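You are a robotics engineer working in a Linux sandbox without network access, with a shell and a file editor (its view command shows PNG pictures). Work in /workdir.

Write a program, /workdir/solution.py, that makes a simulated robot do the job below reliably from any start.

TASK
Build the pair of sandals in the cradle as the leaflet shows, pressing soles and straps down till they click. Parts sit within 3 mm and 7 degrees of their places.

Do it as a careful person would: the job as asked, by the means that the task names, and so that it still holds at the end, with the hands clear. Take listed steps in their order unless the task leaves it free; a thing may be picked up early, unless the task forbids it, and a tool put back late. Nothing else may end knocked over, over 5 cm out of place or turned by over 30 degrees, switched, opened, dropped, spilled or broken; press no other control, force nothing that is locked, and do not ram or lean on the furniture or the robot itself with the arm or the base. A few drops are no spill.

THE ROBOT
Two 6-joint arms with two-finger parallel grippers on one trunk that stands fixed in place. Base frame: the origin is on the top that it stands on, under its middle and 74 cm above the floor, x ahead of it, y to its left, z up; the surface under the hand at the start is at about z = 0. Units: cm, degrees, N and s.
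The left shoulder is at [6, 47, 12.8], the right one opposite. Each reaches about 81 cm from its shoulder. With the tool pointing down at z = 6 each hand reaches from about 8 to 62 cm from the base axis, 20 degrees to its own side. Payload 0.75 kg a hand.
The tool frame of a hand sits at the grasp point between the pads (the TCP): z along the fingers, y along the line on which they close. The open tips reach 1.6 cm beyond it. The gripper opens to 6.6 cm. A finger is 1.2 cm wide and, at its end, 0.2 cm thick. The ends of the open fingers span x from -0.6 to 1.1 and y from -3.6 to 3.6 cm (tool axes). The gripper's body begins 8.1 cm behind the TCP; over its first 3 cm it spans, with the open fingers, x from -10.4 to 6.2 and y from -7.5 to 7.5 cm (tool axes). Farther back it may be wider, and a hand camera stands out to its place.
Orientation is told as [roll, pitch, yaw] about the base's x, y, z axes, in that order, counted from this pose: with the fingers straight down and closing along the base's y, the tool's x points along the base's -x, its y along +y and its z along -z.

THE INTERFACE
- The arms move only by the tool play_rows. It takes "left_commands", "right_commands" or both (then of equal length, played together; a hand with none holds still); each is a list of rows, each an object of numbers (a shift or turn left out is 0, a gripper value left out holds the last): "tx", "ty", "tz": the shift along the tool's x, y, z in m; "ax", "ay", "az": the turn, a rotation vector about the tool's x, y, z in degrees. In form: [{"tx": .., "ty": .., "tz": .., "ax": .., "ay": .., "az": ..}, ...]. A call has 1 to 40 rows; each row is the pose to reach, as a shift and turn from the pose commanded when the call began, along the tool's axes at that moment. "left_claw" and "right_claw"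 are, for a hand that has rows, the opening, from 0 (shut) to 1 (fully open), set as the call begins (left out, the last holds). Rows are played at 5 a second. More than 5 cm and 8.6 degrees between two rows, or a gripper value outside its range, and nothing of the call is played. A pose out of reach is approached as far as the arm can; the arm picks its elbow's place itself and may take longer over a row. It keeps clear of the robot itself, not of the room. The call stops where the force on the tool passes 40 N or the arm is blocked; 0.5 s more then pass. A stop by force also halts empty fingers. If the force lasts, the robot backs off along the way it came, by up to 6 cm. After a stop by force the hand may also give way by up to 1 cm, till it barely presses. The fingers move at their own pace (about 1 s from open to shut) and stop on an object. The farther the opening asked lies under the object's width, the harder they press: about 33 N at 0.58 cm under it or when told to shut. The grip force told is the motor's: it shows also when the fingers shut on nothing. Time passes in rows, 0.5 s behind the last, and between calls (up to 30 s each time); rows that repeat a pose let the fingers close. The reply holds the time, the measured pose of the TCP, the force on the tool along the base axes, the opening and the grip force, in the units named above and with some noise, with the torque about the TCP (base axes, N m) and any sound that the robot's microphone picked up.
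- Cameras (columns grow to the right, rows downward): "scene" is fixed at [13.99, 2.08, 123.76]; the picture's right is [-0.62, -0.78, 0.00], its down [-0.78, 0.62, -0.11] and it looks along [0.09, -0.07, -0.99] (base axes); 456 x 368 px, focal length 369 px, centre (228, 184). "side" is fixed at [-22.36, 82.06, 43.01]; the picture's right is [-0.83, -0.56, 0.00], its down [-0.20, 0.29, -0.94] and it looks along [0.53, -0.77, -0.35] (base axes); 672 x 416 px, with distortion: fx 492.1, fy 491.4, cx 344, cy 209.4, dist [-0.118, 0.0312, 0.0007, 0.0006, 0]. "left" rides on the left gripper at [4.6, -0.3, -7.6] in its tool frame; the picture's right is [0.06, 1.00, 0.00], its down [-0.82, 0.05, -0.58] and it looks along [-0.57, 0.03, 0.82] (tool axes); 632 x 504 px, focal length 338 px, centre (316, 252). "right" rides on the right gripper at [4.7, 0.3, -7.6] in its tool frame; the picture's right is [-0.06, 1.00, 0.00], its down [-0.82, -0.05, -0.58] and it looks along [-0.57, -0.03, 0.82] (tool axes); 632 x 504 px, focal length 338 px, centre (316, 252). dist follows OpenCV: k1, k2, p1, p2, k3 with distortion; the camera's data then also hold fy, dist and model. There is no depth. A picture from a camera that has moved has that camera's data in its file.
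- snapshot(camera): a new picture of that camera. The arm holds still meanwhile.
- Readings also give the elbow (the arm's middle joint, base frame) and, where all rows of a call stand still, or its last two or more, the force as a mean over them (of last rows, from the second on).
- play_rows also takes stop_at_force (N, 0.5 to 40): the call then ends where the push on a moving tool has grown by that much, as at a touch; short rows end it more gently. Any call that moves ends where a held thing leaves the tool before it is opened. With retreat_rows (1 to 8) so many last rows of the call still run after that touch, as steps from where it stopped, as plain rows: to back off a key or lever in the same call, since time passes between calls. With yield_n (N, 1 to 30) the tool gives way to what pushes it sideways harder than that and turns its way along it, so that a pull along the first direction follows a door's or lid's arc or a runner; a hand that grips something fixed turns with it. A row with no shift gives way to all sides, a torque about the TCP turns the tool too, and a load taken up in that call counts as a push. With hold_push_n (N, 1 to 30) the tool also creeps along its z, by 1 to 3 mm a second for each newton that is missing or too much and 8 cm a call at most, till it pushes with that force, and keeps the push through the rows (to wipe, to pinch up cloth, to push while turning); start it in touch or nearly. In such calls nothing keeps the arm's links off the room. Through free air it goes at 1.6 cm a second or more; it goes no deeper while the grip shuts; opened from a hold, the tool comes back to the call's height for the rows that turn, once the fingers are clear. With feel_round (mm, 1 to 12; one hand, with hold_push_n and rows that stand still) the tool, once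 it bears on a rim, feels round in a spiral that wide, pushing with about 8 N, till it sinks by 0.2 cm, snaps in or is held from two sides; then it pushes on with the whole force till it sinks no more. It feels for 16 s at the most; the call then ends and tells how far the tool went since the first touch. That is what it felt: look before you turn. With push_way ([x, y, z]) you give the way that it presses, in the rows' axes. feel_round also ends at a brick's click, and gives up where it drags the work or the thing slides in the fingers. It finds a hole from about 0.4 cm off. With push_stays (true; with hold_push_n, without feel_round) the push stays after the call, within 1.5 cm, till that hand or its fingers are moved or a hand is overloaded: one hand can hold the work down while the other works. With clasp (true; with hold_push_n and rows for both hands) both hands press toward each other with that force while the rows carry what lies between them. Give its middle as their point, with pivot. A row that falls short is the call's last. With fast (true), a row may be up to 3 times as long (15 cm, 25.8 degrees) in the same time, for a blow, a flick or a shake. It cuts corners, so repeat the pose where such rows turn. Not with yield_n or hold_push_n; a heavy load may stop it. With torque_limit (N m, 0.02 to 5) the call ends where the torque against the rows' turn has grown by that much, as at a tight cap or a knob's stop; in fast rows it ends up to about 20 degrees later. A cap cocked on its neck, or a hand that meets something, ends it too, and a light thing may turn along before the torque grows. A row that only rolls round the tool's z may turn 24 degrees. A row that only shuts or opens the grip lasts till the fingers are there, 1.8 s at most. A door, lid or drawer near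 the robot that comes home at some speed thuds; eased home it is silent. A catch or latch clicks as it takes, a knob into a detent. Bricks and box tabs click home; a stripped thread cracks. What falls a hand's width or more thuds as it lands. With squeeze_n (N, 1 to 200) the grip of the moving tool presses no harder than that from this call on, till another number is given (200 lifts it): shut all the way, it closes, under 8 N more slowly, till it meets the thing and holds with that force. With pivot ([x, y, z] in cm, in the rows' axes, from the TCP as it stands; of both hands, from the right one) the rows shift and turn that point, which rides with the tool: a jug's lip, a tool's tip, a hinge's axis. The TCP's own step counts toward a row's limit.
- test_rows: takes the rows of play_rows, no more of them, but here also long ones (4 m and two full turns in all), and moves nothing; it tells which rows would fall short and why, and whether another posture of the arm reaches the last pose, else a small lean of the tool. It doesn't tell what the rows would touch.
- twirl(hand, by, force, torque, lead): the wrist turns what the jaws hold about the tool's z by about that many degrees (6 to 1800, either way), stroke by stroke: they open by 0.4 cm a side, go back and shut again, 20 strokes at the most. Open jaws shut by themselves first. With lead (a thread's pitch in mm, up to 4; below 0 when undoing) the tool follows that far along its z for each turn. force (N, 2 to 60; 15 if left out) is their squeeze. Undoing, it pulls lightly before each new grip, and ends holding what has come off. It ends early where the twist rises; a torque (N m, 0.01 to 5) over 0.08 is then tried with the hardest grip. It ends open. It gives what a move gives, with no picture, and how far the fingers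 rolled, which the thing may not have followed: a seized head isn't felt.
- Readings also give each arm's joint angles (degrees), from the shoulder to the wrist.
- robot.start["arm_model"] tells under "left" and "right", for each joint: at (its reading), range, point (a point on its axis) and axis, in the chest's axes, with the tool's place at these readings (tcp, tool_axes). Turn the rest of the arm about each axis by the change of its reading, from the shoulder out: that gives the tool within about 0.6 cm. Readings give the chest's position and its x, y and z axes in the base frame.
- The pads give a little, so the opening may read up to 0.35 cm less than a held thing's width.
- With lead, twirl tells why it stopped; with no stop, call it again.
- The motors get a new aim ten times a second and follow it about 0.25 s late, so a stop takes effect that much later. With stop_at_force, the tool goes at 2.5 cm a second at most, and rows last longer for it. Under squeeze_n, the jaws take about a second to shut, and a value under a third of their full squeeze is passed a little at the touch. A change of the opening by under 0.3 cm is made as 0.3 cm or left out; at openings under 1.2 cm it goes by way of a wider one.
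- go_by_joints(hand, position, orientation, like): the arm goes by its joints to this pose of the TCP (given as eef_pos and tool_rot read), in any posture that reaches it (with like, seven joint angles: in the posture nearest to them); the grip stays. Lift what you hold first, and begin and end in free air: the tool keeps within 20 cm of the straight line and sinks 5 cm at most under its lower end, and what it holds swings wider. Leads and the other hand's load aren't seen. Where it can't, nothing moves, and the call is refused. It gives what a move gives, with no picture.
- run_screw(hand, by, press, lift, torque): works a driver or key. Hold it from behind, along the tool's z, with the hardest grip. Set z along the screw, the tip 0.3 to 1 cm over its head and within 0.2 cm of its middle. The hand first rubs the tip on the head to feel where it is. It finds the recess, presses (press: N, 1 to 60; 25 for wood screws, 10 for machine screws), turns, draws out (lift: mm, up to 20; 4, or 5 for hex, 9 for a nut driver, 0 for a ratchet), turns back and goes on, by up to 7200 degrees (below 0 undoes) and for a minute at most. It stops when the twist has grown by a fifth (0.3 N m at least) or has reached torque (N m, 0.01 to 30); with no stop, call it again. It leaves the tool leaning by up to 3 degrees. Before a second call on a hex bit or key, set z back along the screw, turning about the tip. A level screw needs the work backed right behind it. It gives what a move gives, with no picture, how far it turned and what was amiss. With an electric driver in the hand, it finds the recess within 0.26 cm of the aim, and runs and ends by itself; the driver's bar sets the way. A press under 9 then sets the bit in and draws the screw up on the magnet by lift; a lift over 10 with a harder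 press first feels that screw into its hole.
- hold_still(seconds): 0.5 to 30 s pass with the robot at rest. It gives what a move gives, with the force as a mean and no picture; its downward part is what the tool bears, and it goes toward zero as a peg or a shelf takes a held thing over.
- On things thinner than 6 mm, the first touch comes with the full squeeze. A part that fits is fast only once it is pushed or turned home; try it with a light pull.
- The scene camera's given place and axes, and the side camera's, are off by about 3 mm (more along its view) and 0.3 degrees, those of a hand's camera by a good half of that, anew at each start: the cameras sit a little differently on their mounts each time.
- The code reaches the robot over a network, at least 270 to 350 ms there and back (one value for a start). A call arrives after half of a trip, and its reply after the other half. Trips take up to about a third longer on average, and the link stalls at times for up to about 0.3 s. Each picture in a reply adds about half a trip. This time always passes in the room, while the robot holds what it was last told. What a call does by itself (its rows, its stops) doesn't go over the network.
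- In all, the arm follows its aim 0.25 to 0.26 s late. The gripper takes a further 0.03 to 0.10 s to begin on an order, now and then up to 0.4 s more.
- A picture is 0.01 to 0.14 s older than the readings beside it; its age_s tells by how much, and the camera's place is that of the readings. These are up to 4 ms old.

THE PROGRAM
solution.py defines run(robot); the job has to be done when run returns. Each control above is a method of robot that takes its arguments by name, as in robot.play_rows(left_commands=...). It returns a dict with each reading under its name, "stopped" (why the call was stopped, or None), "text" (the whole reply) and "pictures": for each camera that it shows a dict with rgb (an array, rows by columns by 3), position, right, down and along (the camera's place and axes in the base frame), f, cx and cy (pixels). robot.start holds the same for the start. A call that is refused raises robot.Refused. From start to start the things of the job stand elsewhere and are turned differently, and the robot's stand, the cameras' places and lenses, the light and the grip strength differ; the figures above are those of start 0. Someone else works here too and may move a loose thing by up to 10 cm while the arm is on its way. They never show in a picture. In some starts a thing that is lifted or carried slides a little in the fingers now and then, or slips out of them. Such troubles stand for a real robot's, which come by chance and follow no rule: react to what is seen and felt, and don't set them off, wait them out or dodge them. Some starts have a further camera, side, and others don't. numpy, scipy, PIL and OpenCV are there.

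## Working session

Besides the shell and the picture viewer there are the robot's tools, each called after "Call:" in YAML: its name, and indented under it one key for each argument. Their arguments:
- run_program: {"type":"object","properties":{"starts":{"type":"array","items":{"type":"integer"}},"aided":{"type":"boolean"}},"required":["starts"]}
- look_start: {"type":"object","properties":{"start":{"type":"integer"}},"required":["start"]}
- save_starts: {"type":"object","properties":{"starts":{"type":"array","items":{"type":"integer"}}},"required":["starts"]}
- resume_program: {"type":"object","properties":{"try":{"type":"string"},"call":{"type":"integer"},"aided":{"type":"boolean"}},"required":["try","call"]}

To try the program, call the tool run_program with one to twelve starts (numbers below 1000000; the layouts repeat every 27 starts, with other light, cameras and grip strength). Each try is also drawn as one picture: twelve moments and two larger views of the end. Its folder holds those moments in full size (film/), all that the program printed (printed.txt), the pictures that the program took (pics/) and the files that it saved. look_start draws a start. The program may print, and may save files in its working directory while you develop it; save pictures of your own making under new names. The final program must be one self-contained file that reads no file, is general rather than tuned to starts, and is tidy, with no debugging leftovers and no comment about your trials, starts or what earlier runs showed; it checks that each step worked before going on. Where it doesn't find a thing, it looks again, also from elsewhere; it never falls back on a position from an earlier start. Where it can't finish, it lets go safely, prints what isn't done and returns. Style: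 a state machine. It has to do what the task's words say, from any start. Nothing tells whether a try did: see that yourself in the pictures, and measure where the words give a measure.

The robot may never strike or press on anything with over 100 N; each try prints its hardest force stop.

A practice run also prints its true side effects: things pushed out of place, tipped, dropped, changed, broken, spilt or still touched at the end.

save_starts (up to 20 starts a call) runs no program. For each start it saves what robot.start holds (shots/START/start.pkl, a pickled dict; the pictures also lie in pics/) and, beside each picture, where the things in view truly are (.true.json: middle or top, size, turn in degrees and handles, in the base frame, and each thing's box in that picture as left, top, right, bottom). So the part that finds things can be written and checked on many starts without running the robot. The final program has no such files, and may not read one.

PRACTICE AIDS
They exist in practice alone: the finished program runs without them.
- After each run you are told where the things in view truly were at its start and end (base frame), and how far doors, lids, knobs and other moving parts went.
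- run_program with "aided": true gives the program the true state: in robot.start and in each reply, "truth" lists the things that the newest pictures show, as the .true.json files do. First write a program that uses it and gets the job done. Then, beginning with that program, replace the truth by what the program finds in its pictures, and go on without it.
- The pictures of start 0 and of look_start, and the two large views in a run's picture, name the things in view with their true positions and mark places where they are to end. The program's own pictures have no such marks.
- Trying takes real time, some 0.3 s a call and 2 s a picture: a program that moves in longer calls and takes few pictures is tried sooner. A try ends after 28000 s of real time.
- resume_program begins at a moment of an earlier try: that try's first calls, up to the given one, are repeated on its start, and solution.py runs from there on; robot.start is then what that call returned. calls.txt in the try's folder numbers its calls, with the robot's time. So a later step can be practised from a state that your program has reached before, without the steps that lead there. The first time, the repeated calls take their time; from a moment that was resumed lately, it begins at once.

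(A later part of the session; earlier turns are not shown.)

```bash
cd /workdir && cat dev/lg.sh dev/devrun.py dev/rec.py; python3 dev/sm.py 028 | tail -60
```

```text
#!/bin/bash
# lg.sh RUN FROM TO : log lines between two call numbers
awk -v a=$2 -v b=$3 'match($0,/@ ?[0-9]+/){n=substr($0,RSTART+1,RLENGTH-1)+0} n>=a&&n<=b' /workdir/runs/$1*/log.txt | sed 's/\(stock.\{38\}\).*/\1/; s/ 0.00 0.00 0.00 0.00 0.00 0.00\]/]/' | cut -c1-150
"""Runs the job with a log of states and fits (log.txt) and a record of all replies (rec.pkl)."""
import sys,pickle,time,traceback,os; sys.path[:0]=['/workdir/src']
import i_job,g_bench,d_arm,h_plan,c_vision
from i_job import *
np.set_printoptions(precision=2,suppress=True,linewidth=220)
STATES='set_up find_cradle calibrate search choose approach take weigh_up carry set_down aim insert push release inspect tamp press review reseat tick_off recover finish'.split()
class G: states={}; resume=None; job=None; n=0; rec=[]; looks=[]; truth=None; f=None; t0=time.time(); last=None; stop=None
def log(*a): print(*a,file=G.f,flush=True)
def fm(v,p=2): return '['+' '.join(f'{x:.{p}f}' for x in np.ravel(v))+']'
def tinfo(t): return (KINDS.index(t.kind),t.side,t.pose.copy())
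def truth_near(part,spot):
    c=[t for t in G.truth or [] if t['name'].endswith(part.kind.name)]
    if not c: return ''
    t=min(c,key=lambda t:norm(t['centre']-spot)); return f"truth d={fm(spot-t['centre'])} yaw {t['yaw']} tilt {t['tilt']}"
def wrap(o,name,fn):
    old=getattr(o,name); setattr(o,name,lambda *a,**k: fn(old,*a,**k))
def call(old,s,c,**k):
    before={a.hand:None if a.command is None else a.command.copy() for a in G.job.arms}
    r=old(s,c,**k); G.n+=1
    G.rec.append(dict(n=G.n,c=c,k=k,before=before,r={x:({m:{u:w for u,w in p.items() if u!='rgb'} for m,p in v.items()} if x=='pictures' else v) for x,v in r.items() if x!='text'}))
    if r.get('truth'): G.truth=r['truth']
    if r.get('heard'): log('    heard',G.n,r['heard'])
    if r.get('stopped'): log('    STOPPED',G.n,r['stopped'])
    return r
def look(old,a):
    v=old(a); j=G.job; v.n=G.n; b=j.bench; m=j.move
    G.looks.append(dict(n=G.n,state=G.last,hand=a.hand,opening=a.reading('opening'),errors=a.errors,lens=a.lens,told=a.told,tint=a.tint,posture=v.posture,
        fixtures=[t.pose for t in (b.cradle,*b.racks,b.leaflet)],loose=[tinfo(t) for t in b.loose],built=[tinfo(t) for t in b.built],
        part=m and tinfo(m.part),side=m and m.side,grasp=m and m.grasp and vars(m.grasp),target=m and m.target,hold=j.hold,truth=G.truth))
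    return v
def alg(old,*a,**k):
    r=old(*a,**k); G.counts=r[1].sum(0); G.numbers=r[0]; return r
def confirm(old,b,part,views,*k):
    p=part.pose; r=old(b,part,views,*k); log(f'    confirm {G.n} {r} moved',fm(part.middle-put(p,part.shape.middle)),f'{apart(p,part.pose)[1]:.1f}',getattr(G,'counts',''),truth_near(part,part.middle)); return r
def held(old,view,part,hold,*a):
    r=old(view,part,hold,*a)
    if r is None: log('    held',G.n,'NONE',G.counts,view.arm.reading('opening'))
    else: log('    held',G.n,fm(to_step(shift(*-PAD)@r@inv(hold)@shift(*PAD))),G.counts,f'sq {G.numbers[6]:.3f} op',view.arm.reading('opening'),truth_near(part,put(view.arm.pose@r,part.shape.middle)))
    return r
def register(old,b,*h):
    try: return old(b,*h)
    finally: log('    register',G.n,fm(G.numbers),G.counts)
def close_in(old,a,goal,*k):
    n=G.n; r=old(a,goal,*k); log('    close_in',G.n-n,fm(r),'rot',fm(to_step(a.pose@inv(goal))[3:],1)); return r
def sink(old,a,d,*k):
    p=a.pose
    try: return old(a,d,*k)
    finally: log(f'    sink {G.n} {d:.2f} went',fm(put(a.pose,PAD)-put(p,PAD)),'F',a.reading('contact_force'),f'proud {G.job.proud():.2f}' if G.last in('insert','push') else '')
def bear(old,a,pt,f,*k):
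    p=a.pose
    try: return old(a,pt,f,*k)
    finally: log(f'    bear {G.n} {f} went',fm(put(a.pose,pt)-put(p,pt)),fm(to_step(a.pose@inv(p))[3:],1),'F',a.reading('contact_force'))
def rub(old,a,*k):
    p=a.pose
    try: return old(a,*k)
    finally: log(f'    rub {G.n} went',fm(put(a.pose,PAD)-put(p,PAD)),'F',a.reading('contact_force'),f'proud {G.job.proud() if G.job.hold is not None else 9:.2f} op',a.reading('opening'))
def place(old,b,part,side,*k):
    r=old(b,part,side,*k); o=np.abs(part.offsets_from(b.goal(part.kind,side))).max(0)
    if G.last!='choose' or r: log('    in_place',r,fm(o),fm(to_step(inv(b.goal(part.kind,side))@part.pose)),G.counts)
    return r
def stock(old,b,views):
    r=old(b,views); log('    stock',len(views),'views:',len(b.loose),'loose',len(b.built),'built;','; '.join(f'{t.kind.name} {fm(t.middle,1)} t{np.degrees(np.arccos(t.pose[2,2])):.0f}' for t in b.loose)); return r
def desc(m):
    g=m.grasp; q0,q1=m.arm.solve(np.array([m.part.pose@g.pose,m.target@g.pose])); z=g.pose[:3,2]
    return f"{m.part.kind.name} {m.side} at {fm(m.part.middle,0)} c{m.cost:.1f} {m.arm.hand} w{g.width:.1f}+{g.opening-g.width:.1f} b{np.degrees(np.arctan2(z[0],-z[2])):.0f} q {fm(q0,0)} > {fm(q1,0)} {'' if m.builds else 'ASIDE '+fm(put(m.target,m.part.shape.middle),0)}"
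def state(name):
    def f(old,j):
        G.last=name
        if name not in('carry','release','tick_off','choose'): log(f'  {name} @{G.n} {time.time()-G.t0:.0f}s')
        if name=='approach' or name=='carry' and not j.move.builds: log('MOVE' if name=='approach' else '    to',desc(j.move))
        if name=='tick_off': log('DONE',j.move.part.kind.name,j.move.side,'@',G.n)
        if name in('choose','weigh_up','aim'): keep(j,name)
        if G.stop and G.stop(j,name): return None
        try: return old(j)
        except Trouble as t: log('TROUBLE',G.n,name,t); raise
        except Exception: log('TROUBLE',G.n,name,'EXC'); log(traceback.format_exc()); raise
        finally:
            if name in('calibrate','tick_off'): save()
    return f
def shared():
    d={f'k{i}':k for i,k in enumerate(KINDS)}; d.update({f's{i}_{s}':k.shapes[s] for i,k in enumerate(KINDS) for s in(1,-1)}); d.update(c=CRADLE,l=LEAFLET,r1=RACKS[1],r2=RACKS[-1],link=G.job.link,a0=G.job.arms[0],a1=G.job.arms[1]); return d
def keep(j,name):
    import io; ids={id(v):k for k,v in shared().items()}
    class P(pickle.Pickler):
        def persistent_id(s,o): return ids.get(id(o)) if not isinstance(o,np.ndarray) or o is not j.bench.room else 'room'
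    b=io.BytesIO(); P(b).dump((name,{k:v for k,v in vars(j).items() if k!='views'},[{k:v for k,v in vars(a).items() if k!='sample'} for a in j.arms],j.link.clicks)); G.states[G.n]=b.getvalue()
    if 'samples' not in G.states: G.states['samples']=[a.sample for a in j.arms]
def restore(j,run,n):
    import io,glob; st=pickle.load(open(glob.glob(f'/workdir/runs/{run}*')[0]+'/rec.pkl','rb'))['states']; sh=shared()
    class U(pickle.Unpickler):
        def persistent_load(s,k): return sh.get(k)
    name,d,arms,j.link.clicks=U(io.BytesIO(st[n])).load(); vars(j).update(d); j.troubles=[]; G.n=n
    for a,d,sm in zip(j.arms,arms,st['samples']): vars(a).update(d); a.sample=sm
    j.bench.room=room_heights(j.bench.cradle,j.bench.leaflet); j.set_up=getattr(j,name)
def save(): pickle.dump(dict(rec=G.rec,looks=G.looks,states=G.states),open('rec.pkl','wb'))
def install():
    wrap(Link,'call',call); wrap(Hand,'look',look); wrap(Bench,'confirm',confirm); wrap(i_job,'fit_held',held); wrap(Bench,'register',register)
    wrap(g_bench,'align',alg); wrap(Arm,'close_in',close_in); wrap(Arm,'sink',sink); wrap(Arm,'rub',rub); wrap(Bench,'in_place',place); wrap(Arm,'bear_down',bear); wrap(Bench,'take_stock',stock)
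    for n in STATES:
        if hasattr(Job,n): wrap(Job,n,state(n))
def run(robot):
    G.f=open('log.txt','w'); install(); G.job=j=Job(robot)
    if G.resume: restore(j,*G.resume)
    try: j.run()
    except BaseException: log(traceback.format_exc()); raise
    finally: save(); print('calls',G.n,'moves',j.moves,'troubles',len(j.troubles),f'{time.time()-G.t0:.0f}s')
# ---- fault injection for practice: G.drop = {kind name: chance that the fingers open during a carry}
G.drop={}; G.most=2; G.dropped=0
def injected(old,a,postures,opening=None):
    j=G.job
    if G.last=='carry' and j.hold is not None and G.dropped<G.most and G.dice.random()<G.drop.get(j.move.part.kind.name,0):
        G.dropped+=1; stops=[a.posture,*postures]; path=np.concatenate([np.linspace(p,q,int(np.abs(q-p).max()/2)+2)[1:] for p,q in zip(stops,stops[1:])])
        k=G.dice.integers(len(path)); old(a,path[:k+1][::-1][::4][::-1]); w=a.reading('opening'); a.grip(min(j.move.grasp.width+1.5,6.6)); a.grip(0,20)
        log('INJECTED drop',G.n,j.move.part.kind.name,fm(a.pose[:3,3],1)); a.command,a.adrift=a.posture,True; raise Stopped('held thing left the tool (injected)')
    return old(a,postures,opening)
_install=install
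def install():
    _install(); wrap(Arm,'follow',injected); G.dice=np.random.default_rng(abs(hash(os.getcwd()))%10**8)
import sys,pickle,glob,json; sys.path[:0]=['/workdir/src','/workdir/dev']
from i_job import *
from PIL import Image
np.set_printoptions(precision=2,suppress=True,linewidth=220)
class Rec:
    def __init__(s,run):
        s.dir=glob.glob(f'/workdir/runs/{run}*')[0]; d=pickle.load(open(s.dir+'/rec.pkl','rb')); s.rec={e['n']:e for e in d['rec']}; s.looks={e['n']:e for e in d['looks']}
        fs=sorted((f for f in glob.glob(s.dir+'/pics/*.png') if '/000_' not in f),key=lambda f:int(f.split('/')[-1].split('_')[0])); ns=[n for n,e in s.rec.items() if e['c']=='snapshot']
        s.files=dict(zip(ns,fs))
    def pic(s,n):
        cam=s.rec[n]['k']['camera']; return dict(s.rec[n]['r']['pictures'][cam],rgb=np.array(Image.open(s.files[n]).convert('RGB')))
    def at(s,n):
        """view, arm, bench, part, look record"""
        L=s.looks[n]
        class Lk: readings={L['hand']+'_opening':L['opening']}; call=lambda *a,**k:{'pictures':{L['hand']:s.pic(n)}}
        a=Hand(Lk(),L['hand']); a.errors,a.lens,a.told,a.tint=L['errors'],L['lens'],L['told'],L['tint']; v=a.look()
        th=lambda t:Thing(KINDS[t[0]].shapes[t[1]],t[2],KINDS[t[0]],t[1])
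        B=Bench([Thing(sh,p) for sh,p in zip((CRADLE,RACKS[1],RACKS[-1],LEAFLET),L['fixtures'])]); B.loose=[th(t) for t in L['loose']]; B.built=[th(t) for t in L['built']]
        part=None
        for t in B.built: t.pose=B.goal(t.kind,t.side)
        if L['part']: part=next((t for t in B.loose if np.allclose(t.pose,L['part'][2])),None) or th(L['part'])
        return v,a,B,part,L
PAL=np.array([(255,255,255),(100,180,230),(40,70,130),(255,160,0),(0,255,255),(0,110,255),(0,0,255),(90,50,20),(90,90,90),(0,0,0)],'u1')
def overlay(v,bodies,scale=1,labels=False,crop=None,raw=None):
    im=np.ascontiguousarray((v.image if raw is None else raw)[...,::-1].clip(0,255).astype('u1'))
    if labels: im=PAL[np.where(v.blocked,9,v.paints)]
    im=cv2.resize(im,None,fx=scale,fy=scale,interpolation=cv2.INTER_CUBIC if scale>1 else cv2.INTER_AREA); sc=[(s,inv(v.camera)@p) for s,p in bodies]
    for s,p in sc:
        for q in v.outline(s,p,sc)[1]: cv2.circle(im,tuple(np.rint((q+.5)*scale-.5).astype(int).tolist()),1 if scale>=1 else 0,(0,255,0),-1)
    if crop is not None:
        c=((v.project(crop[0])+.5)*scale).astype(int); h=crop[1]; im=cv2.copyMakeBorder(im,h,h,h,h,0); c=c.clip(0,np.array(im.shape[1::-1])-2*h); im=im[c[1]:c[1]+2*h,c[0]:c[0]+2*h]
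    return np.ascontiguousarray(im[::-1,::-1])
def show(ims,cols,out='a'):
    ims=list(ims)
    while len(ims)%cols: ims.append(ims[0]*0)
    cv2.imwrite(f'/workdir/pics/{out}.png',np.vstack([np.hstack(ims[k:k+cols]) for k in range(0,len(ims),cols)]))
def tag(im,t): cv2.putText(im,str(t),(4,16),0,.55,(0,255,255),2); return im
footbed 1        @403 +55 go(l c2.3 w4.9 b0) !!361 carry held thing left tool (injected) !!364 weigh_up footbed isn't in fingers go(l c2.0 w4.9 b0) ins3 rub0.09 snap F22
footbed -1       @485 +82 aside:toe(r c2.2 w5.5 b120) aside:toe(r c1.8 w0.3 b120) go(r c2.0 w4.9 b0) !!444 carry held thing left tool (injected) !!447 weigh_up footbed isn't in fingers go(r c2.5 w4.9 b0) ins3 rub0.12 snap F20
toe strap -1     @516 +31 go(r c2.0 w5.5 b48) go(r c3.0 w5.5 b48) ins3 snap F19
toe strap 1      @571 +55 aside:toe(l c4.2 w5.5 b90) go(l c2.0 w5.5 b48) ins6 snap F14
middle strap 1   @653 +82 aside:mid(r c4.1 w5.3 b90) !!596 carry held thing left tool (injected) !!599 weigh_up middle strap isn't in fingers go(r c3.4 w5.3 b54) ins12 snap F20
middle strap -1  @713 +60 aside:mid(r c4.4 w5.3 b90) go(r c2.0 w5.3 b48) ins9 snap F27
ankle strap 1    @775 +62 aside:ank(l c2.9 w4.6 b75) go(l c1.6 w4.6 b54) ins6 rub0.43 rub0.18 snap F11
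ankle strap -1   @813 +38 go(l c0.6 w4.6 b48) ins6 rub1.42 rub0.84 rub0.53 snap F24
heel strap 1     @864 +51 go(l c1.0 w4.3 b-24) ins12 rub1.05 rub0.51 snap F20
heel strap -1    @893 +29 go(r c1.8 w4.3 b-8) ins3 snap F13
== 028_start60
outsole -1       @121 +121 go(r c2.3 w5.0 b0) ins6 rub0.05 
outsole 1        @154 +33 go(l c2.3 w5.0 b0) ins9 rub0.06 
cork midsole 1   @189 +35 go(l c2.0 w5.0 b0) ins6 rub0.16 snap F18
cork midsole -1  @283 +94 go(r c2.0 w5.0 b0) !!204 carry held thing left tool (injected) !!207 weigh_up cork midsole isn't in fingers go(r c2.0 w5.0 b0) !!228 carry held thing left tool (injected) !!231 weigh_up cork midsole isn't in fingers go(r c2.0 w5.0 b0) ins9 rub0.07 snap F11
heel cushion -1  @337 +54 go(r c12.8 w2.3 b-8) !!295 carry stopped in row 6 (right hand): held thing left the !!298 weigh_up heel cushion isn't in fingers go(r c12.8 w2.3 b0) ins9 rub0.39 rub0.01 
heel cushion 1   @377 +40 go(l c12.5 w2.3 b-0) ins3 rub0.58 OFF[0.19 0.12 0.46] rub9.00 
footbed 1        @412 +35 go(l c2.0 w4.9 b0) ins3 rub0.11 snap F32
footbed -1       @513 +101 aside:toe(r c1.6 w5.5 b75) aside:toe(r c1.6 w5.5 b48) go(r c3.1 w3.6 b0) !!448 carry held thing left tool (injected) !!451 weigh_up footbed isn't in fingers go(r c3.3 w4.9 b0) !!467 take fingers didn't close on footbed go(r c3.3 w4.9 b0) ins6 rub0.11 snap F26
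toe strap -1     @568 +55 go(r c2.0 w5.5 b48) !!527 carry held thing left tool (injected) !!530 weigh_up toe strap isn't in fingers go(r c3.0 w5.5 b48) ins3 snap F16
toe strap 1      @613 +45 go(l c2.0 w5.5 b48) ins6 snap F25
middle strap 1   @689 +76 aside:mid(l c4.5 w5.3 b105) go(l c2.0 w5.3 b48) !!635 approach middle strap isn't where it was go(l c2.0 w5.3 b48) ins9 snap F16
middle strap -1  @741 +52 aside:mid(r c6.1 w0.3 b90) go(r c2.1 w5.3 b48) ins3 snap F20
ankle strap -1   @781 +40 go(r c4.3 w4.6 b68) ins12 rub0.36 snap F29
ankle strap 1    @821 +40 go(l c2.6 w4.6 b68) ins12 snap F26
heel strap 1     @987 +166 go(l c0.5 w4.3 b-8) ins15 rub1.55 rub1.09 ins33 rub1.45 rub0.75 rub0.35 OFF[0.50 0.05 0.56] ins24 rub1.63 rub1.33 ins18 rub1.42 rub0.71 rub0.33 snap F34
heel strap -1    @1043 +56 go(r c1.4 w4.3 b-16) ins21 rub1.18 rub0.66 snap F26
== 028_start61
outsole -1       @113 +113 go(r c2.0 w5.0 b0) ins3 rub0.07 
outsole 1        @177 +64 go(l c3.2 w5.2 b-14) !!132 carry held thing left tool (injected) !!135 weigh_up outsole isn't in fingers go(l c3.3 w5.0 b0) ins6 rub-0.05 
cork midsole 1   @218 +41 go(l c2.0 w5.0 b0) ins9 rub0.47 rub0.41 snap F20
cork midsole -1  @275 +57 go(r c3.7 w5.2 b-28) !!229 take stopped in row 4 (right hand): held thing left  !!232 weigh_up cork midsole isn't in fingers go(r c3.7 w5.2 b-28) ins3 rub0.17 snap F17
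heel cushion -1  @300 +25 go(r c12.5 w2.3 b-0) ins3 
heel cushion 1   @329 +29 go(l c12.5 w2.3 b-0) ins9 
footbed 1        @386 +57 aside:mid(l c2.6 w5.3 b61) go(l c2.0 w4.9 b0) ins6 rub0.59 rub0.46 snap F20
footbed -1       @440 +54 aside:toe(r c2.2 w5.5 b75) go(r c2.0 w4.9 b0) ins6 rub0.14 snap F18
toe strap -1     @472 +32 go(r c2.0 w5.5 b48) ins6 snap F24
toe strap 1      @556 +84 go(l c2.0 w5.5 b48) !!487 carry held thing left tool (injected) !!490 weigh_up toe strap isn't in fingers aside:toe(l c4.1 w5.5 b90) go(l c2.0 w5.5 b48) ins9 snap F24
middle strap 1   @588 +32 go(l c2.0 w5.3 b48) ins3 snap F20
middle strap -1  @638 +50 aside:mid(r c4.5 w0.3 b90) !!597 take middle strap isn't where it was go(r c3.1 w5.3 b54) ins3 rub0.10 snap F18
ankle strap -1   @696 +58 aside:ank(r c2.9 w4.6 b90) go(r c0.4 w4.6 b54) ins9 rub0.31 snap F20
ankle strap 1    @753 +57 aside:ank(l c3.6 w0.3 b104) go(l c0.4 w4.6 b54) ins9 snap F33
heel strap 1     @783 +30 go(l c0.5 w4.3 b-8) ins3 rub0.65 snap F21
heel strap -1    @814 +31 go(r c3.3 w4.3 b-32) ins3 snap F26
== 028_start62
outsole -1       @116 +116 go(r c2.0 w5.0 b0) ins3 rub-0.12 
outsole 1        @138 +22 go(l c2.0 w5.0 b0) ins3 rub0.04 
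cork midsole 1   @167 +29 go(l c2.0 w5.0 b0) ins3 rub0.11 snap F15
cork midsole -1  @199 +32 go(r c2.3 w5.0 b0) ins3 rub0.13 snap F23
heel cushion -1  @224 +25 go(r c12.5 w2.3 b0) ins3 rub0.50 rub0.12 
heel cushion 1   @265 +41 go(l c12.8 w2.3 b15) ins18 
footbed 1        @321 +56 aside:hee(l c0.2 w4.3 b-16) !!279 carry held thing left tool (injected) !!282 weigh_up heel strap isn't in fingers go(l c2.0 w4.9 b0) ins3 rub0.04 snap F23
footbed -1       @401 +80 aside:mid(r c1.8 w5.3 b54) aside:ank(r c2.8 w4.6 b54) go(r c3.2 w3.5 b-14) ins9 rub0.24 snap F16
toe strap -1     @458 +57 aside:toe(r c4.1 w5.5 b105) go(r c2.0 w5.5 b48) ins9 snap F28
toe strap 1      @509 +51 go(l c2.3 w5.5 b0) ins15 rub1.25 rub0.53 snap F20
middle strap 1   @543 +34 go(l c2.0 w5.3 b48) ins3 snap F31
middle strap -1  @577 +34 go(r c2.9 w5.3 b48) ins6 rub0.33 snap F26
ankle strap -1   @610 +33 go(r c1.5 w4.6 b48) ins6 snap F32
ankle strap 1    @689 +79 aside:ank(l c3.6 w4.6 b105) go(l c1.5 w4.6 b54) !!646 carry held thing left tool (injected) !!649 weigh_up ankle strap isn't in fingers go(l c1.5 w4.6 b54) ins9 snap F17
rest aside:hee(l c26.3 w1.3 b180) aside:hee(l c28.0 w4.3 b-165) !!727 carry held thing left tool (injected) !!730 weigh_up heel strap isn't in fingers aside:hee(l c28.9 w1.3 b180) !!751 take fingers didn't close on heel strap aside:hee(r c5.6 w0.3 b-30) go(r c0.4 w4.3 b-8) !!800 carry held thing left tool (injected) !!803 weigh_up heel strap isn't in fingers aside:hee(r c25.0 w4.3 b-180) aside:hee(r c28.0 w4.3 b-135) aside:hee(r c31.0 w4.3 b-135) aside:hee(r c34.0 w4.3 b-135) aside:hee(r c37.0 w4.3 b-135) aside:hee(r c40.0 w4.3 b-135) aside:hee(r c43.0 w4.3 b-135) aside:hee(r c46.0 w4.3 b-135) aside:hee(r c49.0 w4.3 b-135) aside:hee(r c52.0 w4.3 b-135) aside:hee(r c55.0 w4.3 b-135) aside:hee(r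 c58.0 w4.3 b-135) aside:hee(r c61.0 w4.3 b-135) aside:hee(r c64.0 w4.3 b-135) aside:hee(r c67.0 w4.3 b-135) aside:hee(r c70.0 w4.3 b-135) aside:hee(r c73.0 w4.3 b-135) aside:hee(r c76.0 w4.3 b-135) aside:hee(r c79.0 w4.3 b-135) aside:hee(r c82.0 w4.3 b-135) aside:hee(r c85.0 w4.3 b-135) aside:hee(r c88.0 w4.3 b-135) aside:hee(r c91.0 w4.3 b-135) aside:hee(r c94.0 w4.3 b-135) aside:hee(r c97.0 w4.3 b-135) aside:hee(r c100.0 w4.3 b-135) aside:hee(r c103.0 w4.3 b-135) aside:hee(r c106.0 w4.3 b-135) aside:hee(r c109.0 w4.3 b-135) aside:hee(r c112.0 w4.3 b-135) aside:hee(r c115.0 w4.3 b-135) aside:hee(r c118.0 w4.3 b-135) aside:hee(r c121.0 w4.3 b-135) aside:hee(r c124.0 w4.3 b-135) aside:hee(r c127.0 w4.3 b-135) aside:hee(r c130.0 w4.3 b-135) aside:hee(r c133.0 w4.3 b-135) aside:hee(r c136.0 w4.3 b-135) aside:hee(r c139.0 w4.3 b-135) aside:hee(r c142.0 w4.3 b-135) aside:hee(r c145.0 w4.3 b-135) aside:hee(r c148.0 w4.3 b-135) aside:hee(r c151.0 w4.3 b-135) aside:hee(r c154.0 w4.3 b-135) aside:hee(r c157.0 w4.3 b-135)
```

```bash
cd /workdir && dev/lg.sh 028_start62 686 900 | head -150
```

```text
DONE ankle strap 1 @ 689
  approach @689 1051s
MOVE heel strap 1 at [35 40 2] c26.3 left w1.3+1.8 b180 q [-32 11 117 28 67 51] > [-83 18 128 53 77 -148] ASIDE [28 24 3]
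    confirm 692 True moved [0.02 0.01 -0.07] 2.7 [211 170] truth d=[-0.10 0.10 -0.07] yaw -10.0 tilt 90
  take @692 1056s
    close_in 6 [0.08 0.08 -0.10] rot [0.2 -0.1 -0.1]
    confirm 699 True moved [-0.00 -0.03 0.06] 0.5 [344 262] truth d=[-0.11 0.07 -0.01] yaw -10.0 tilt 90
    sink 700 1.58 went [-0.07 0.09 -1.62] F [0.0, -1.3, 2.6] 
  weigh_up @702 1064s
    held 703 [0.12 0.04 0.10 0.52 0.21 -0.15] [124  91] sq -0.000 op 1.33 truth d=[-0.14 0.20 -0.04] yaw -9.0 tilt 90
    to heel strap 1 at [35 40 5] c23.0 left w1.3+1.8 b179 q [-33 6 118 29 70 51] > [-86 11 143 68 66 -150] ASIDE [28 24 3]
  set_down @705 1077s
    held 706 [-0.01 -0.01 0.04 0.05 0.07 0.06] [124  92] sq -0.000 op 1.33 truth d=[-0.08 0.03 0.13] yaw 99.0 tilt 179
    close_in 3 [0.03 0.09 -0.04] rot [0.1 0.0 0.1]
    sink 710 0.96 went [0.04 0.01 -0.90] F [-1.6, -1.0, 5.8] 
  approach @713 1090s
MOVE heel strap 1 at [28 24 3] c28.0 left w4.3+1.8 b-165 q [-36 -7 136 -18 41 -125] > [-37 13 110 -11 69 -33] ASIDE [28 24 3]
    confirm 716 True moved [0.06 0.19 0.07] 0.7 [160 131] truth d=[-0.14 0.09 0.04] yaw 100.0 tilt 179
  take @716 1096s
    close_in 3 [-0.02 0.12 0.02] rot [0.2 -0.1 -0.3]
    confirm 720 True moved [-0.01 0.01 0.01] 0.1 [318 231] truth d=[-0.15 0.10 0.05] yaw 100.0 tilt 179
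    sink 721 1.57 went [-0.04 0.04 -1.70] F [-0.4, -0.9, 2.6] 
  weigh_up @723 1103s
    held 724 [0.14 -0.01 -0.04 0.53 -2.75 -1.53] [123 108] sq -0.000 op 4.28 truth d=[0.03 0.15 -0.00] yaw 101.0 tilt 178
    to heel strap 1 at [28 24 5] c23.0 left w4.3+1.8 b-162 q [-36 -11 133 -16 48 -126] > [-36 15 108 -12 71 -30] ASIDE [28 24 3]
INJECTED drop 727 heel strap [27.5 27.0 8.2]
TROUBLE 727 carry held thing left the tool (injected)
  recover @727 1112s
  weigh_up @729 1113s
TROUBLE 730 weigh_up the heel strap isn't in the fingers
  recover @730 1114s
  search @733 1116s
    confirm 739 False moved [0.00 0.00 0.00] 0.0 [60 25] truth d=[4.59 -15.57 3.22] yaw -174.0 tilt 87
    confirm 739 False moved [0.00 0.00 0.00] 0.0 [60 25] truth d=[4.64 -26.95 3.22] yaw -174.0 tilt 87
    stock 2 views: 2 loose 14 built; heel strap
  approach @739 1126s
MOVE heel strap 1 at [17 23 2] c28.9 left w1.3+1.8 b180 q [-43 -22 157 -55 37 -100] > [-106 11 141 52 74 -154] ASIDE [19 24 3]
    confirm 742 True moved [-0.03 0.05 0.09] 1.3 [181 140] truth d=[-0.10 0.03 0.03] yaw -174.0 tilt 87
  take @742 1131s
    close_in 6 [0.11 0.03 -0.00] rot [0.2 0.1 0.1]
    confirm 749 True moved [0.00 0.00 0.00] 0.1 [316 249] truth d=[-0.10 0.04 0.03] yaw -174.0 tilt 87
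    sink 750 1.62 went [0.13 -0.03 -0.48] F [1.8, 0.6, 3.4] 
TROUBLE 751 take the fingers didn't close on the heel strap
  recover @751 1136s
  search @754 1139s
    confirm 762 False moved [0.00 0.00 0.00] 0.0 [195 107] truth d=[4.59 -15.57 3.22] yaw -174.0 tilt 87
    confirm 762 False moved [0.00 0.00 0.00] 0.0 [32 18] truth d=[4.64 -26.95 3.22] yaw -174.0 tilt 87
    stock 3 views: 2 loose 14 built; heel strap
  approach @762 1154s
MOVE heel strap -1 at [21 -53 1] c5.6 right w0.3+1.8 b-30 q [8 -23 153 -21 55 -100] > [67 9 117 -19 61 -95] ASIDE [25 -21 1]
    confirm 766 True moved [0.03 0.01 0.04] 0.2 [228 185] truth d=[0.35 -0.10 -0.05] yaw -50.0 tilt 45
  take @766 1161s
    close_in 3 [0.01 -0.13 0.01] rot [-0.2 0.1 -0.1]
    confirm 770 True moved [0.00 -0.00 0.02] 0.0 [408 316] truth d=[0.35 -0.10 -0.04] yaw -50.0 tilt 45
    sink 771 1.65 went [0.02 0.12 -1.61] F [0.8, 0.4, 3.1] 
  weigh_up @773 1167s
    held 774 [-0.12 -0.01 0.13 0.12 2.44 0.32] [86 73] sq 0.000 op 0.23 truth d=[0.39 -0.01 -0.10] yaw -40.0 tilt 48
    to heel strap -1 at [21 -53 4] c0.5 right w0.3+1.8 b-32 q [8 -28 150 -19 64 -104] > [62 3 125 -13 48 -103] ASIDE [25 -21 1]
  set_down @775 1171s
    held 776 [-0.04 0.00 0.00 0.08 0.46 -0.14] [86 73] sq -0.000 op 0.23 truth d=[0.08 0.12 0.05] yaw 0.0 tilt 45
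    close_in 3 [0.02 -0.14 -0.01] rot [-0.3 0.3 -0.0]
    sink 780 0.99 went [0.00 0.03 -0.90] F [-0.3, 0.4, 7.0] 
  approach @783 1178s
MOVE heel strap -1 at [25 -21 1] c0.4 right w4.3+1.8 b-8 q [74 1 137 -52 46 120] > [64 28 80 9 77 68] 
    confirm 786 True moved [0.05 -0.16 0.06] 0.2 [115 104] truth d=[0.05 0.04 0.01] yaw 0.0 tilt 45
  take @786 1182s
    close_in 6 [0.01 0.06 0.02] rot [-0.0 -0.3 -0.3]
    confirm 793 True moved [0.02 0.01 -0.01] 0.1 [225 189] truth d=[0.07 0.05 0.00] yaw 0.0 tilt 45
    sink 794 1.58 went [-0.00 -0.05 -1.57] F [-0.4, 1.5, 3.2] 
  weigh_up @796 1190s
    held 797 [0.00 -0.01 -0.06 -0.30 -1.18 0.12] [129 104] sq -0.000 op 4.28 truth d=[0.17 0.06 0.08] yaw -1.0 tilt 45
INJECTED drop 800 heel strap [23.7 -15.9 10.0]
TROUBLE 800 carry held thing left the tool (injected)
  recover @800 1195s
  weigh_up @802 1196s
TROUBLE 803 weigh_up the heel strap isn't in the fingers
  recover @803 1197s
  search @806 1199s
    confirm 811 False moved [0.00 0.00 0.00] 0.0 [251  99] truth d=[4.59 -15.57 3.22] yaw -174.0 tilt 87
    confirm 811 False moved [0.00 0.00 0.00] 0.0 [326 126] truth d=[5.14 16.55 2.62] yaw -87.0 tilt 179
    stock 2 views: 2 loose 14 built; heel strap
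  approach @811 1212s
MOVE heel strap -1 at [16 -20 3] c25.0 right w4.3+1.8 b-180 q [67 -1 135 1 46 -22] > [60 3 130 1 47 -114] ASIDE [19 -21 3]
    confirm 813 True moved [0.01 0.03 -0.10] 0.4 [234 212] truth d=[0.13 0.01 -0.08] yaw -87.0 tilt 179
  take @813 1216s
    close_in 3 [0.07 0.03 0.05] rot [0.0 -0.0 0.1]
    confirm 817 True moved [-0.00 0.03 -0.00] 0.3 [481 397] truth d=[0.12 0.04 -0.08] yaw -87.0 tilt 179
    sink 818 1.72 went [-0.03 -0.07 -1.73] F [0.3, 1.8, 4.2] 
  weigh_up @820 1223s
    held 821 [-0.05 -0.01 -0.18 -0.30 1.47 -0.28] [167 141] sq 0.000 op 4.28 truth d=[0.11 0.13 -0.06] yaw -86.0 tilt 178
    to heel strap -1 at [17 -20 6] c23.0 right w4.3+1.8 b-179 q [66 -5 133 1 53 -21] > [59 4 129 3 47 -117] ASIDE [19 -21 3]
  set_down @822 1234s
    held 823 [-0.00 -0.00 -0.00 0.03 -0.01 0.06] [167 145] sq -0.000 op 4.28 truth d=[-0.01 0.08 0.07] yaw -1.0 tilt 179
    close_in 3 [0.01 -0.11 -0.09] rot [-0.1 0.0 -0.0]
    sink 827 0.91 went [0.10 0.12 -0.84] F [-1.0, 1.8, 8.2] 
  approach @830 1250s
MOVE heel strap -1 at [19 -21 3] c28.0 right w4.3+1.8 b-135 q [40 22 109 29 87 35] > [40 22 109 29 87 35] ASIDE [19 -21 3]
    confirm 833 True moved [0.08 -0.06 -0.06] 0.1 [257 233] truth d=[0.08 0.04 -0.09] yaw 0.0 tilt 179
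  take @833 1256s
    close_in 3 [-0.01 -0.11 -0.12] rot [-0.1 0.1 0.2]
    confirm 837 True moved [0.02 0.00 0.02] 0.1 [439 390] truth d=[0.09 0.04 -0.07] yaw 0.0 tilt 179
    sink 838 1.61 went [0.14 0.08 -1.62] F [0.6, 1.1, 2.8] 
  weigh_up @840 1262s
    held 841 [0.11 0.01 -0.04 -0.25 -1.96 0.43] [196 183] sq 0.000 op 4.26 truth d=[0.09 0.07 -0.04] yaw -1.0 tilt 178
    to heel strap -1 at [19 -21 5] c23.0 right w4.3+1.8 b-133 q [40 19 107 29 91 37] > [37 27 101 28 92 33] ASIDE [22 -21 3]
  set_down @842 1271s
    held 843 [0.00 0.00 -0.00 0.03 -0.05 -0.00] [196 182] sq 0.000 op 4.26 truth d=[0.10 -0.00 0.02] yaw -1.0 tilt 180
    close_in 3 [-0.01 -0.02 -0.05] rot [-0.2 0.3 -0.2]
    sink 847 0.95 went [0.05 0.03 -0.90] F [0.6, 2.0, 4.2] 
  approach @850 1286s
MOVE heel strap -1 at [22 -21 3] c31.0 right w4.3+1.8 b-135 q [37 26 103 27 90 34] > [37 26 103 27 90 34] ASIDE [22 -21 3]
    confirm 852 True moved [-0.12 -0.01 -0.10] 0.2 [257 233] truth d=[0.08 -0.01 -0.12] yaw -1.0 tilt 179
  take @852 1289s
    close_in 3 [-0.06 -0.05 -0.07] rot [0.0 0.1 0.0]
    confirm 856 True moved [0.03 0.01 0.03] 0.2 [436 385] truth d=[0.11 -0.00 -0.09] yaw -1.0 tilt 179
    sink 857 1.70 went [0.03 -0.10 -1.63] F [-0.7, -0.2, 2.9] 
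  weigh_up @859 1295s
    held 860 [0.15 0.02 -0.03 -0.53 -2.00 0.61] [188 171] sq 0.000 op 4.26 truth d=[0.05 0.01 -0.10] yaw -1.0 tilt 178
    to heel strap -1 at [22 -21 5] c23.0 right w4.3+1.8 b-133 q [37 22 102 28 94 36] > [37 27 101 28 92 33] ASIDE [22 -21 3]
  set_down @861 1303s
    held 862 [0.00 0.00 -0.00 -0.01 0.00 0.02] [188 172] sq -0.000 op 4.26 truth d=[0.10 -0.01 0.02] yaw 0.0 tilt 180
    close_in 3 [-0.06 0.02 0.03] rot [0.2 0.1 -0.0]
    sink 866 1.03 went [0.10 -0.03 -0.97] F [0.7, 0.2, 6.4] 
  approach @869 1316s
MOVE heel strap -1 at [22 -21 3] c34.0 right w4.3+1.8 b-135 q [37 26 103 27 90 34] > [37 26 103 27 90 34] ASIDE [22 -21 3]
    confirm 871 True moved [-0.05 -0.04 -0.10] 0.4 [257 235] truth d=[0.05 -0.04 -0.12] yaw -1.0 tilt 179
  take @871 1319s
    close_in 3 [-0.02 0.09 -0.02] rot [0.0 0.1 -0.1]
    confirm 875 True moved [0.02 0.03 0.03] 0.7 [437 370] truth d=[0.07 -0.02 -0.09] yaw -1.0 tilt 179
    sink 876 1.70 went [0.06 -0.06 -1.69] F [0.3, 1.4, 2.7] 
  weigh_up @878 1324s
    held 879 [0.14 0.01 -0.02 -0.50 -1.99 0.46] [195 180] sq 0.000 op 4.26 truth d=[0.09 0.07 -0.01] yaw -1.0 tilt 179
    to heel strap -1 at [22 -21 5] c23.0 right w4.3+1.8 b-133 q [37 22 102 27 94 36] > [37 27 101 28 92 33] ASIDE [22 -21 3]
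  set_down @880 1331s
    held 881 [0.00 -0.00 -0.00 -0.01 -0.01 0.03] [195 182] sq 0.000 op 4.26 truth d=[0.10 0.00 -0.02] yaw 0.0 tilt 180
    close_in 3 [-0.01 -0.05 0.02] rot [0.2 0.0 0.0]
    sink 885 1.02 went [0.12 -0.11 -0.98] F [1.3, 0.8, 4.8] 
  approach @888 1345s
MOVE heel strap -1 at [22 -21 3] c37.0 right w4.3+1.8 b-135 q [37 26 103 27 90 34] > [37 26 103 27 90 34] ASIDE [22 -21 3]
    confirm 890 True moved [0.05 -0.16 -0.11] 0.4 [257 237] truth d=[0.15 0.04 -0.13] yaw -1.0 tilt 179
  take @890 1348s
    close_in 3 [-0.08 -0.10 -0.05] rot [-0.4 0.4 0.1]
    confirm 894 True moved [0.00 0.00 0.03] 0.1 [437 380] truth d=[0.15 0.05 -0.10] yaw -1.0 tilt 179
    sink 895 1.72 went [0.05 0.06 -1.68] F [0.1, 0.3, 3.4] 
  weigh_up @897 1354s
    held 898 [0.15 0.01 -0.01 -0.50 -1.90 0.25] [194 174] sq 0.000 op 4.26 truth d=[0.14 0.04 -0.06] yaw -2.0 tilt 178
    to heel strap -1 at [22 -21 5] c23.0 right w4.3+1.8 b-133 q [37 22 102 27 94 37] > [37 27 101 28 92 34] ASIDE [22 -21 3]
  set_down @899 1362s
    held 900 [0.00 0.00 -0.00 -0.01 -0.01 0.04] [194 170] sq 0.000 op 4.26 truth d=[0.13 0.02 0.05] yaw 0.0 tilt 180
    close_in 3 [0.07 0.05 -0.04] rot [-0.1 -0.3 -0.1]
```

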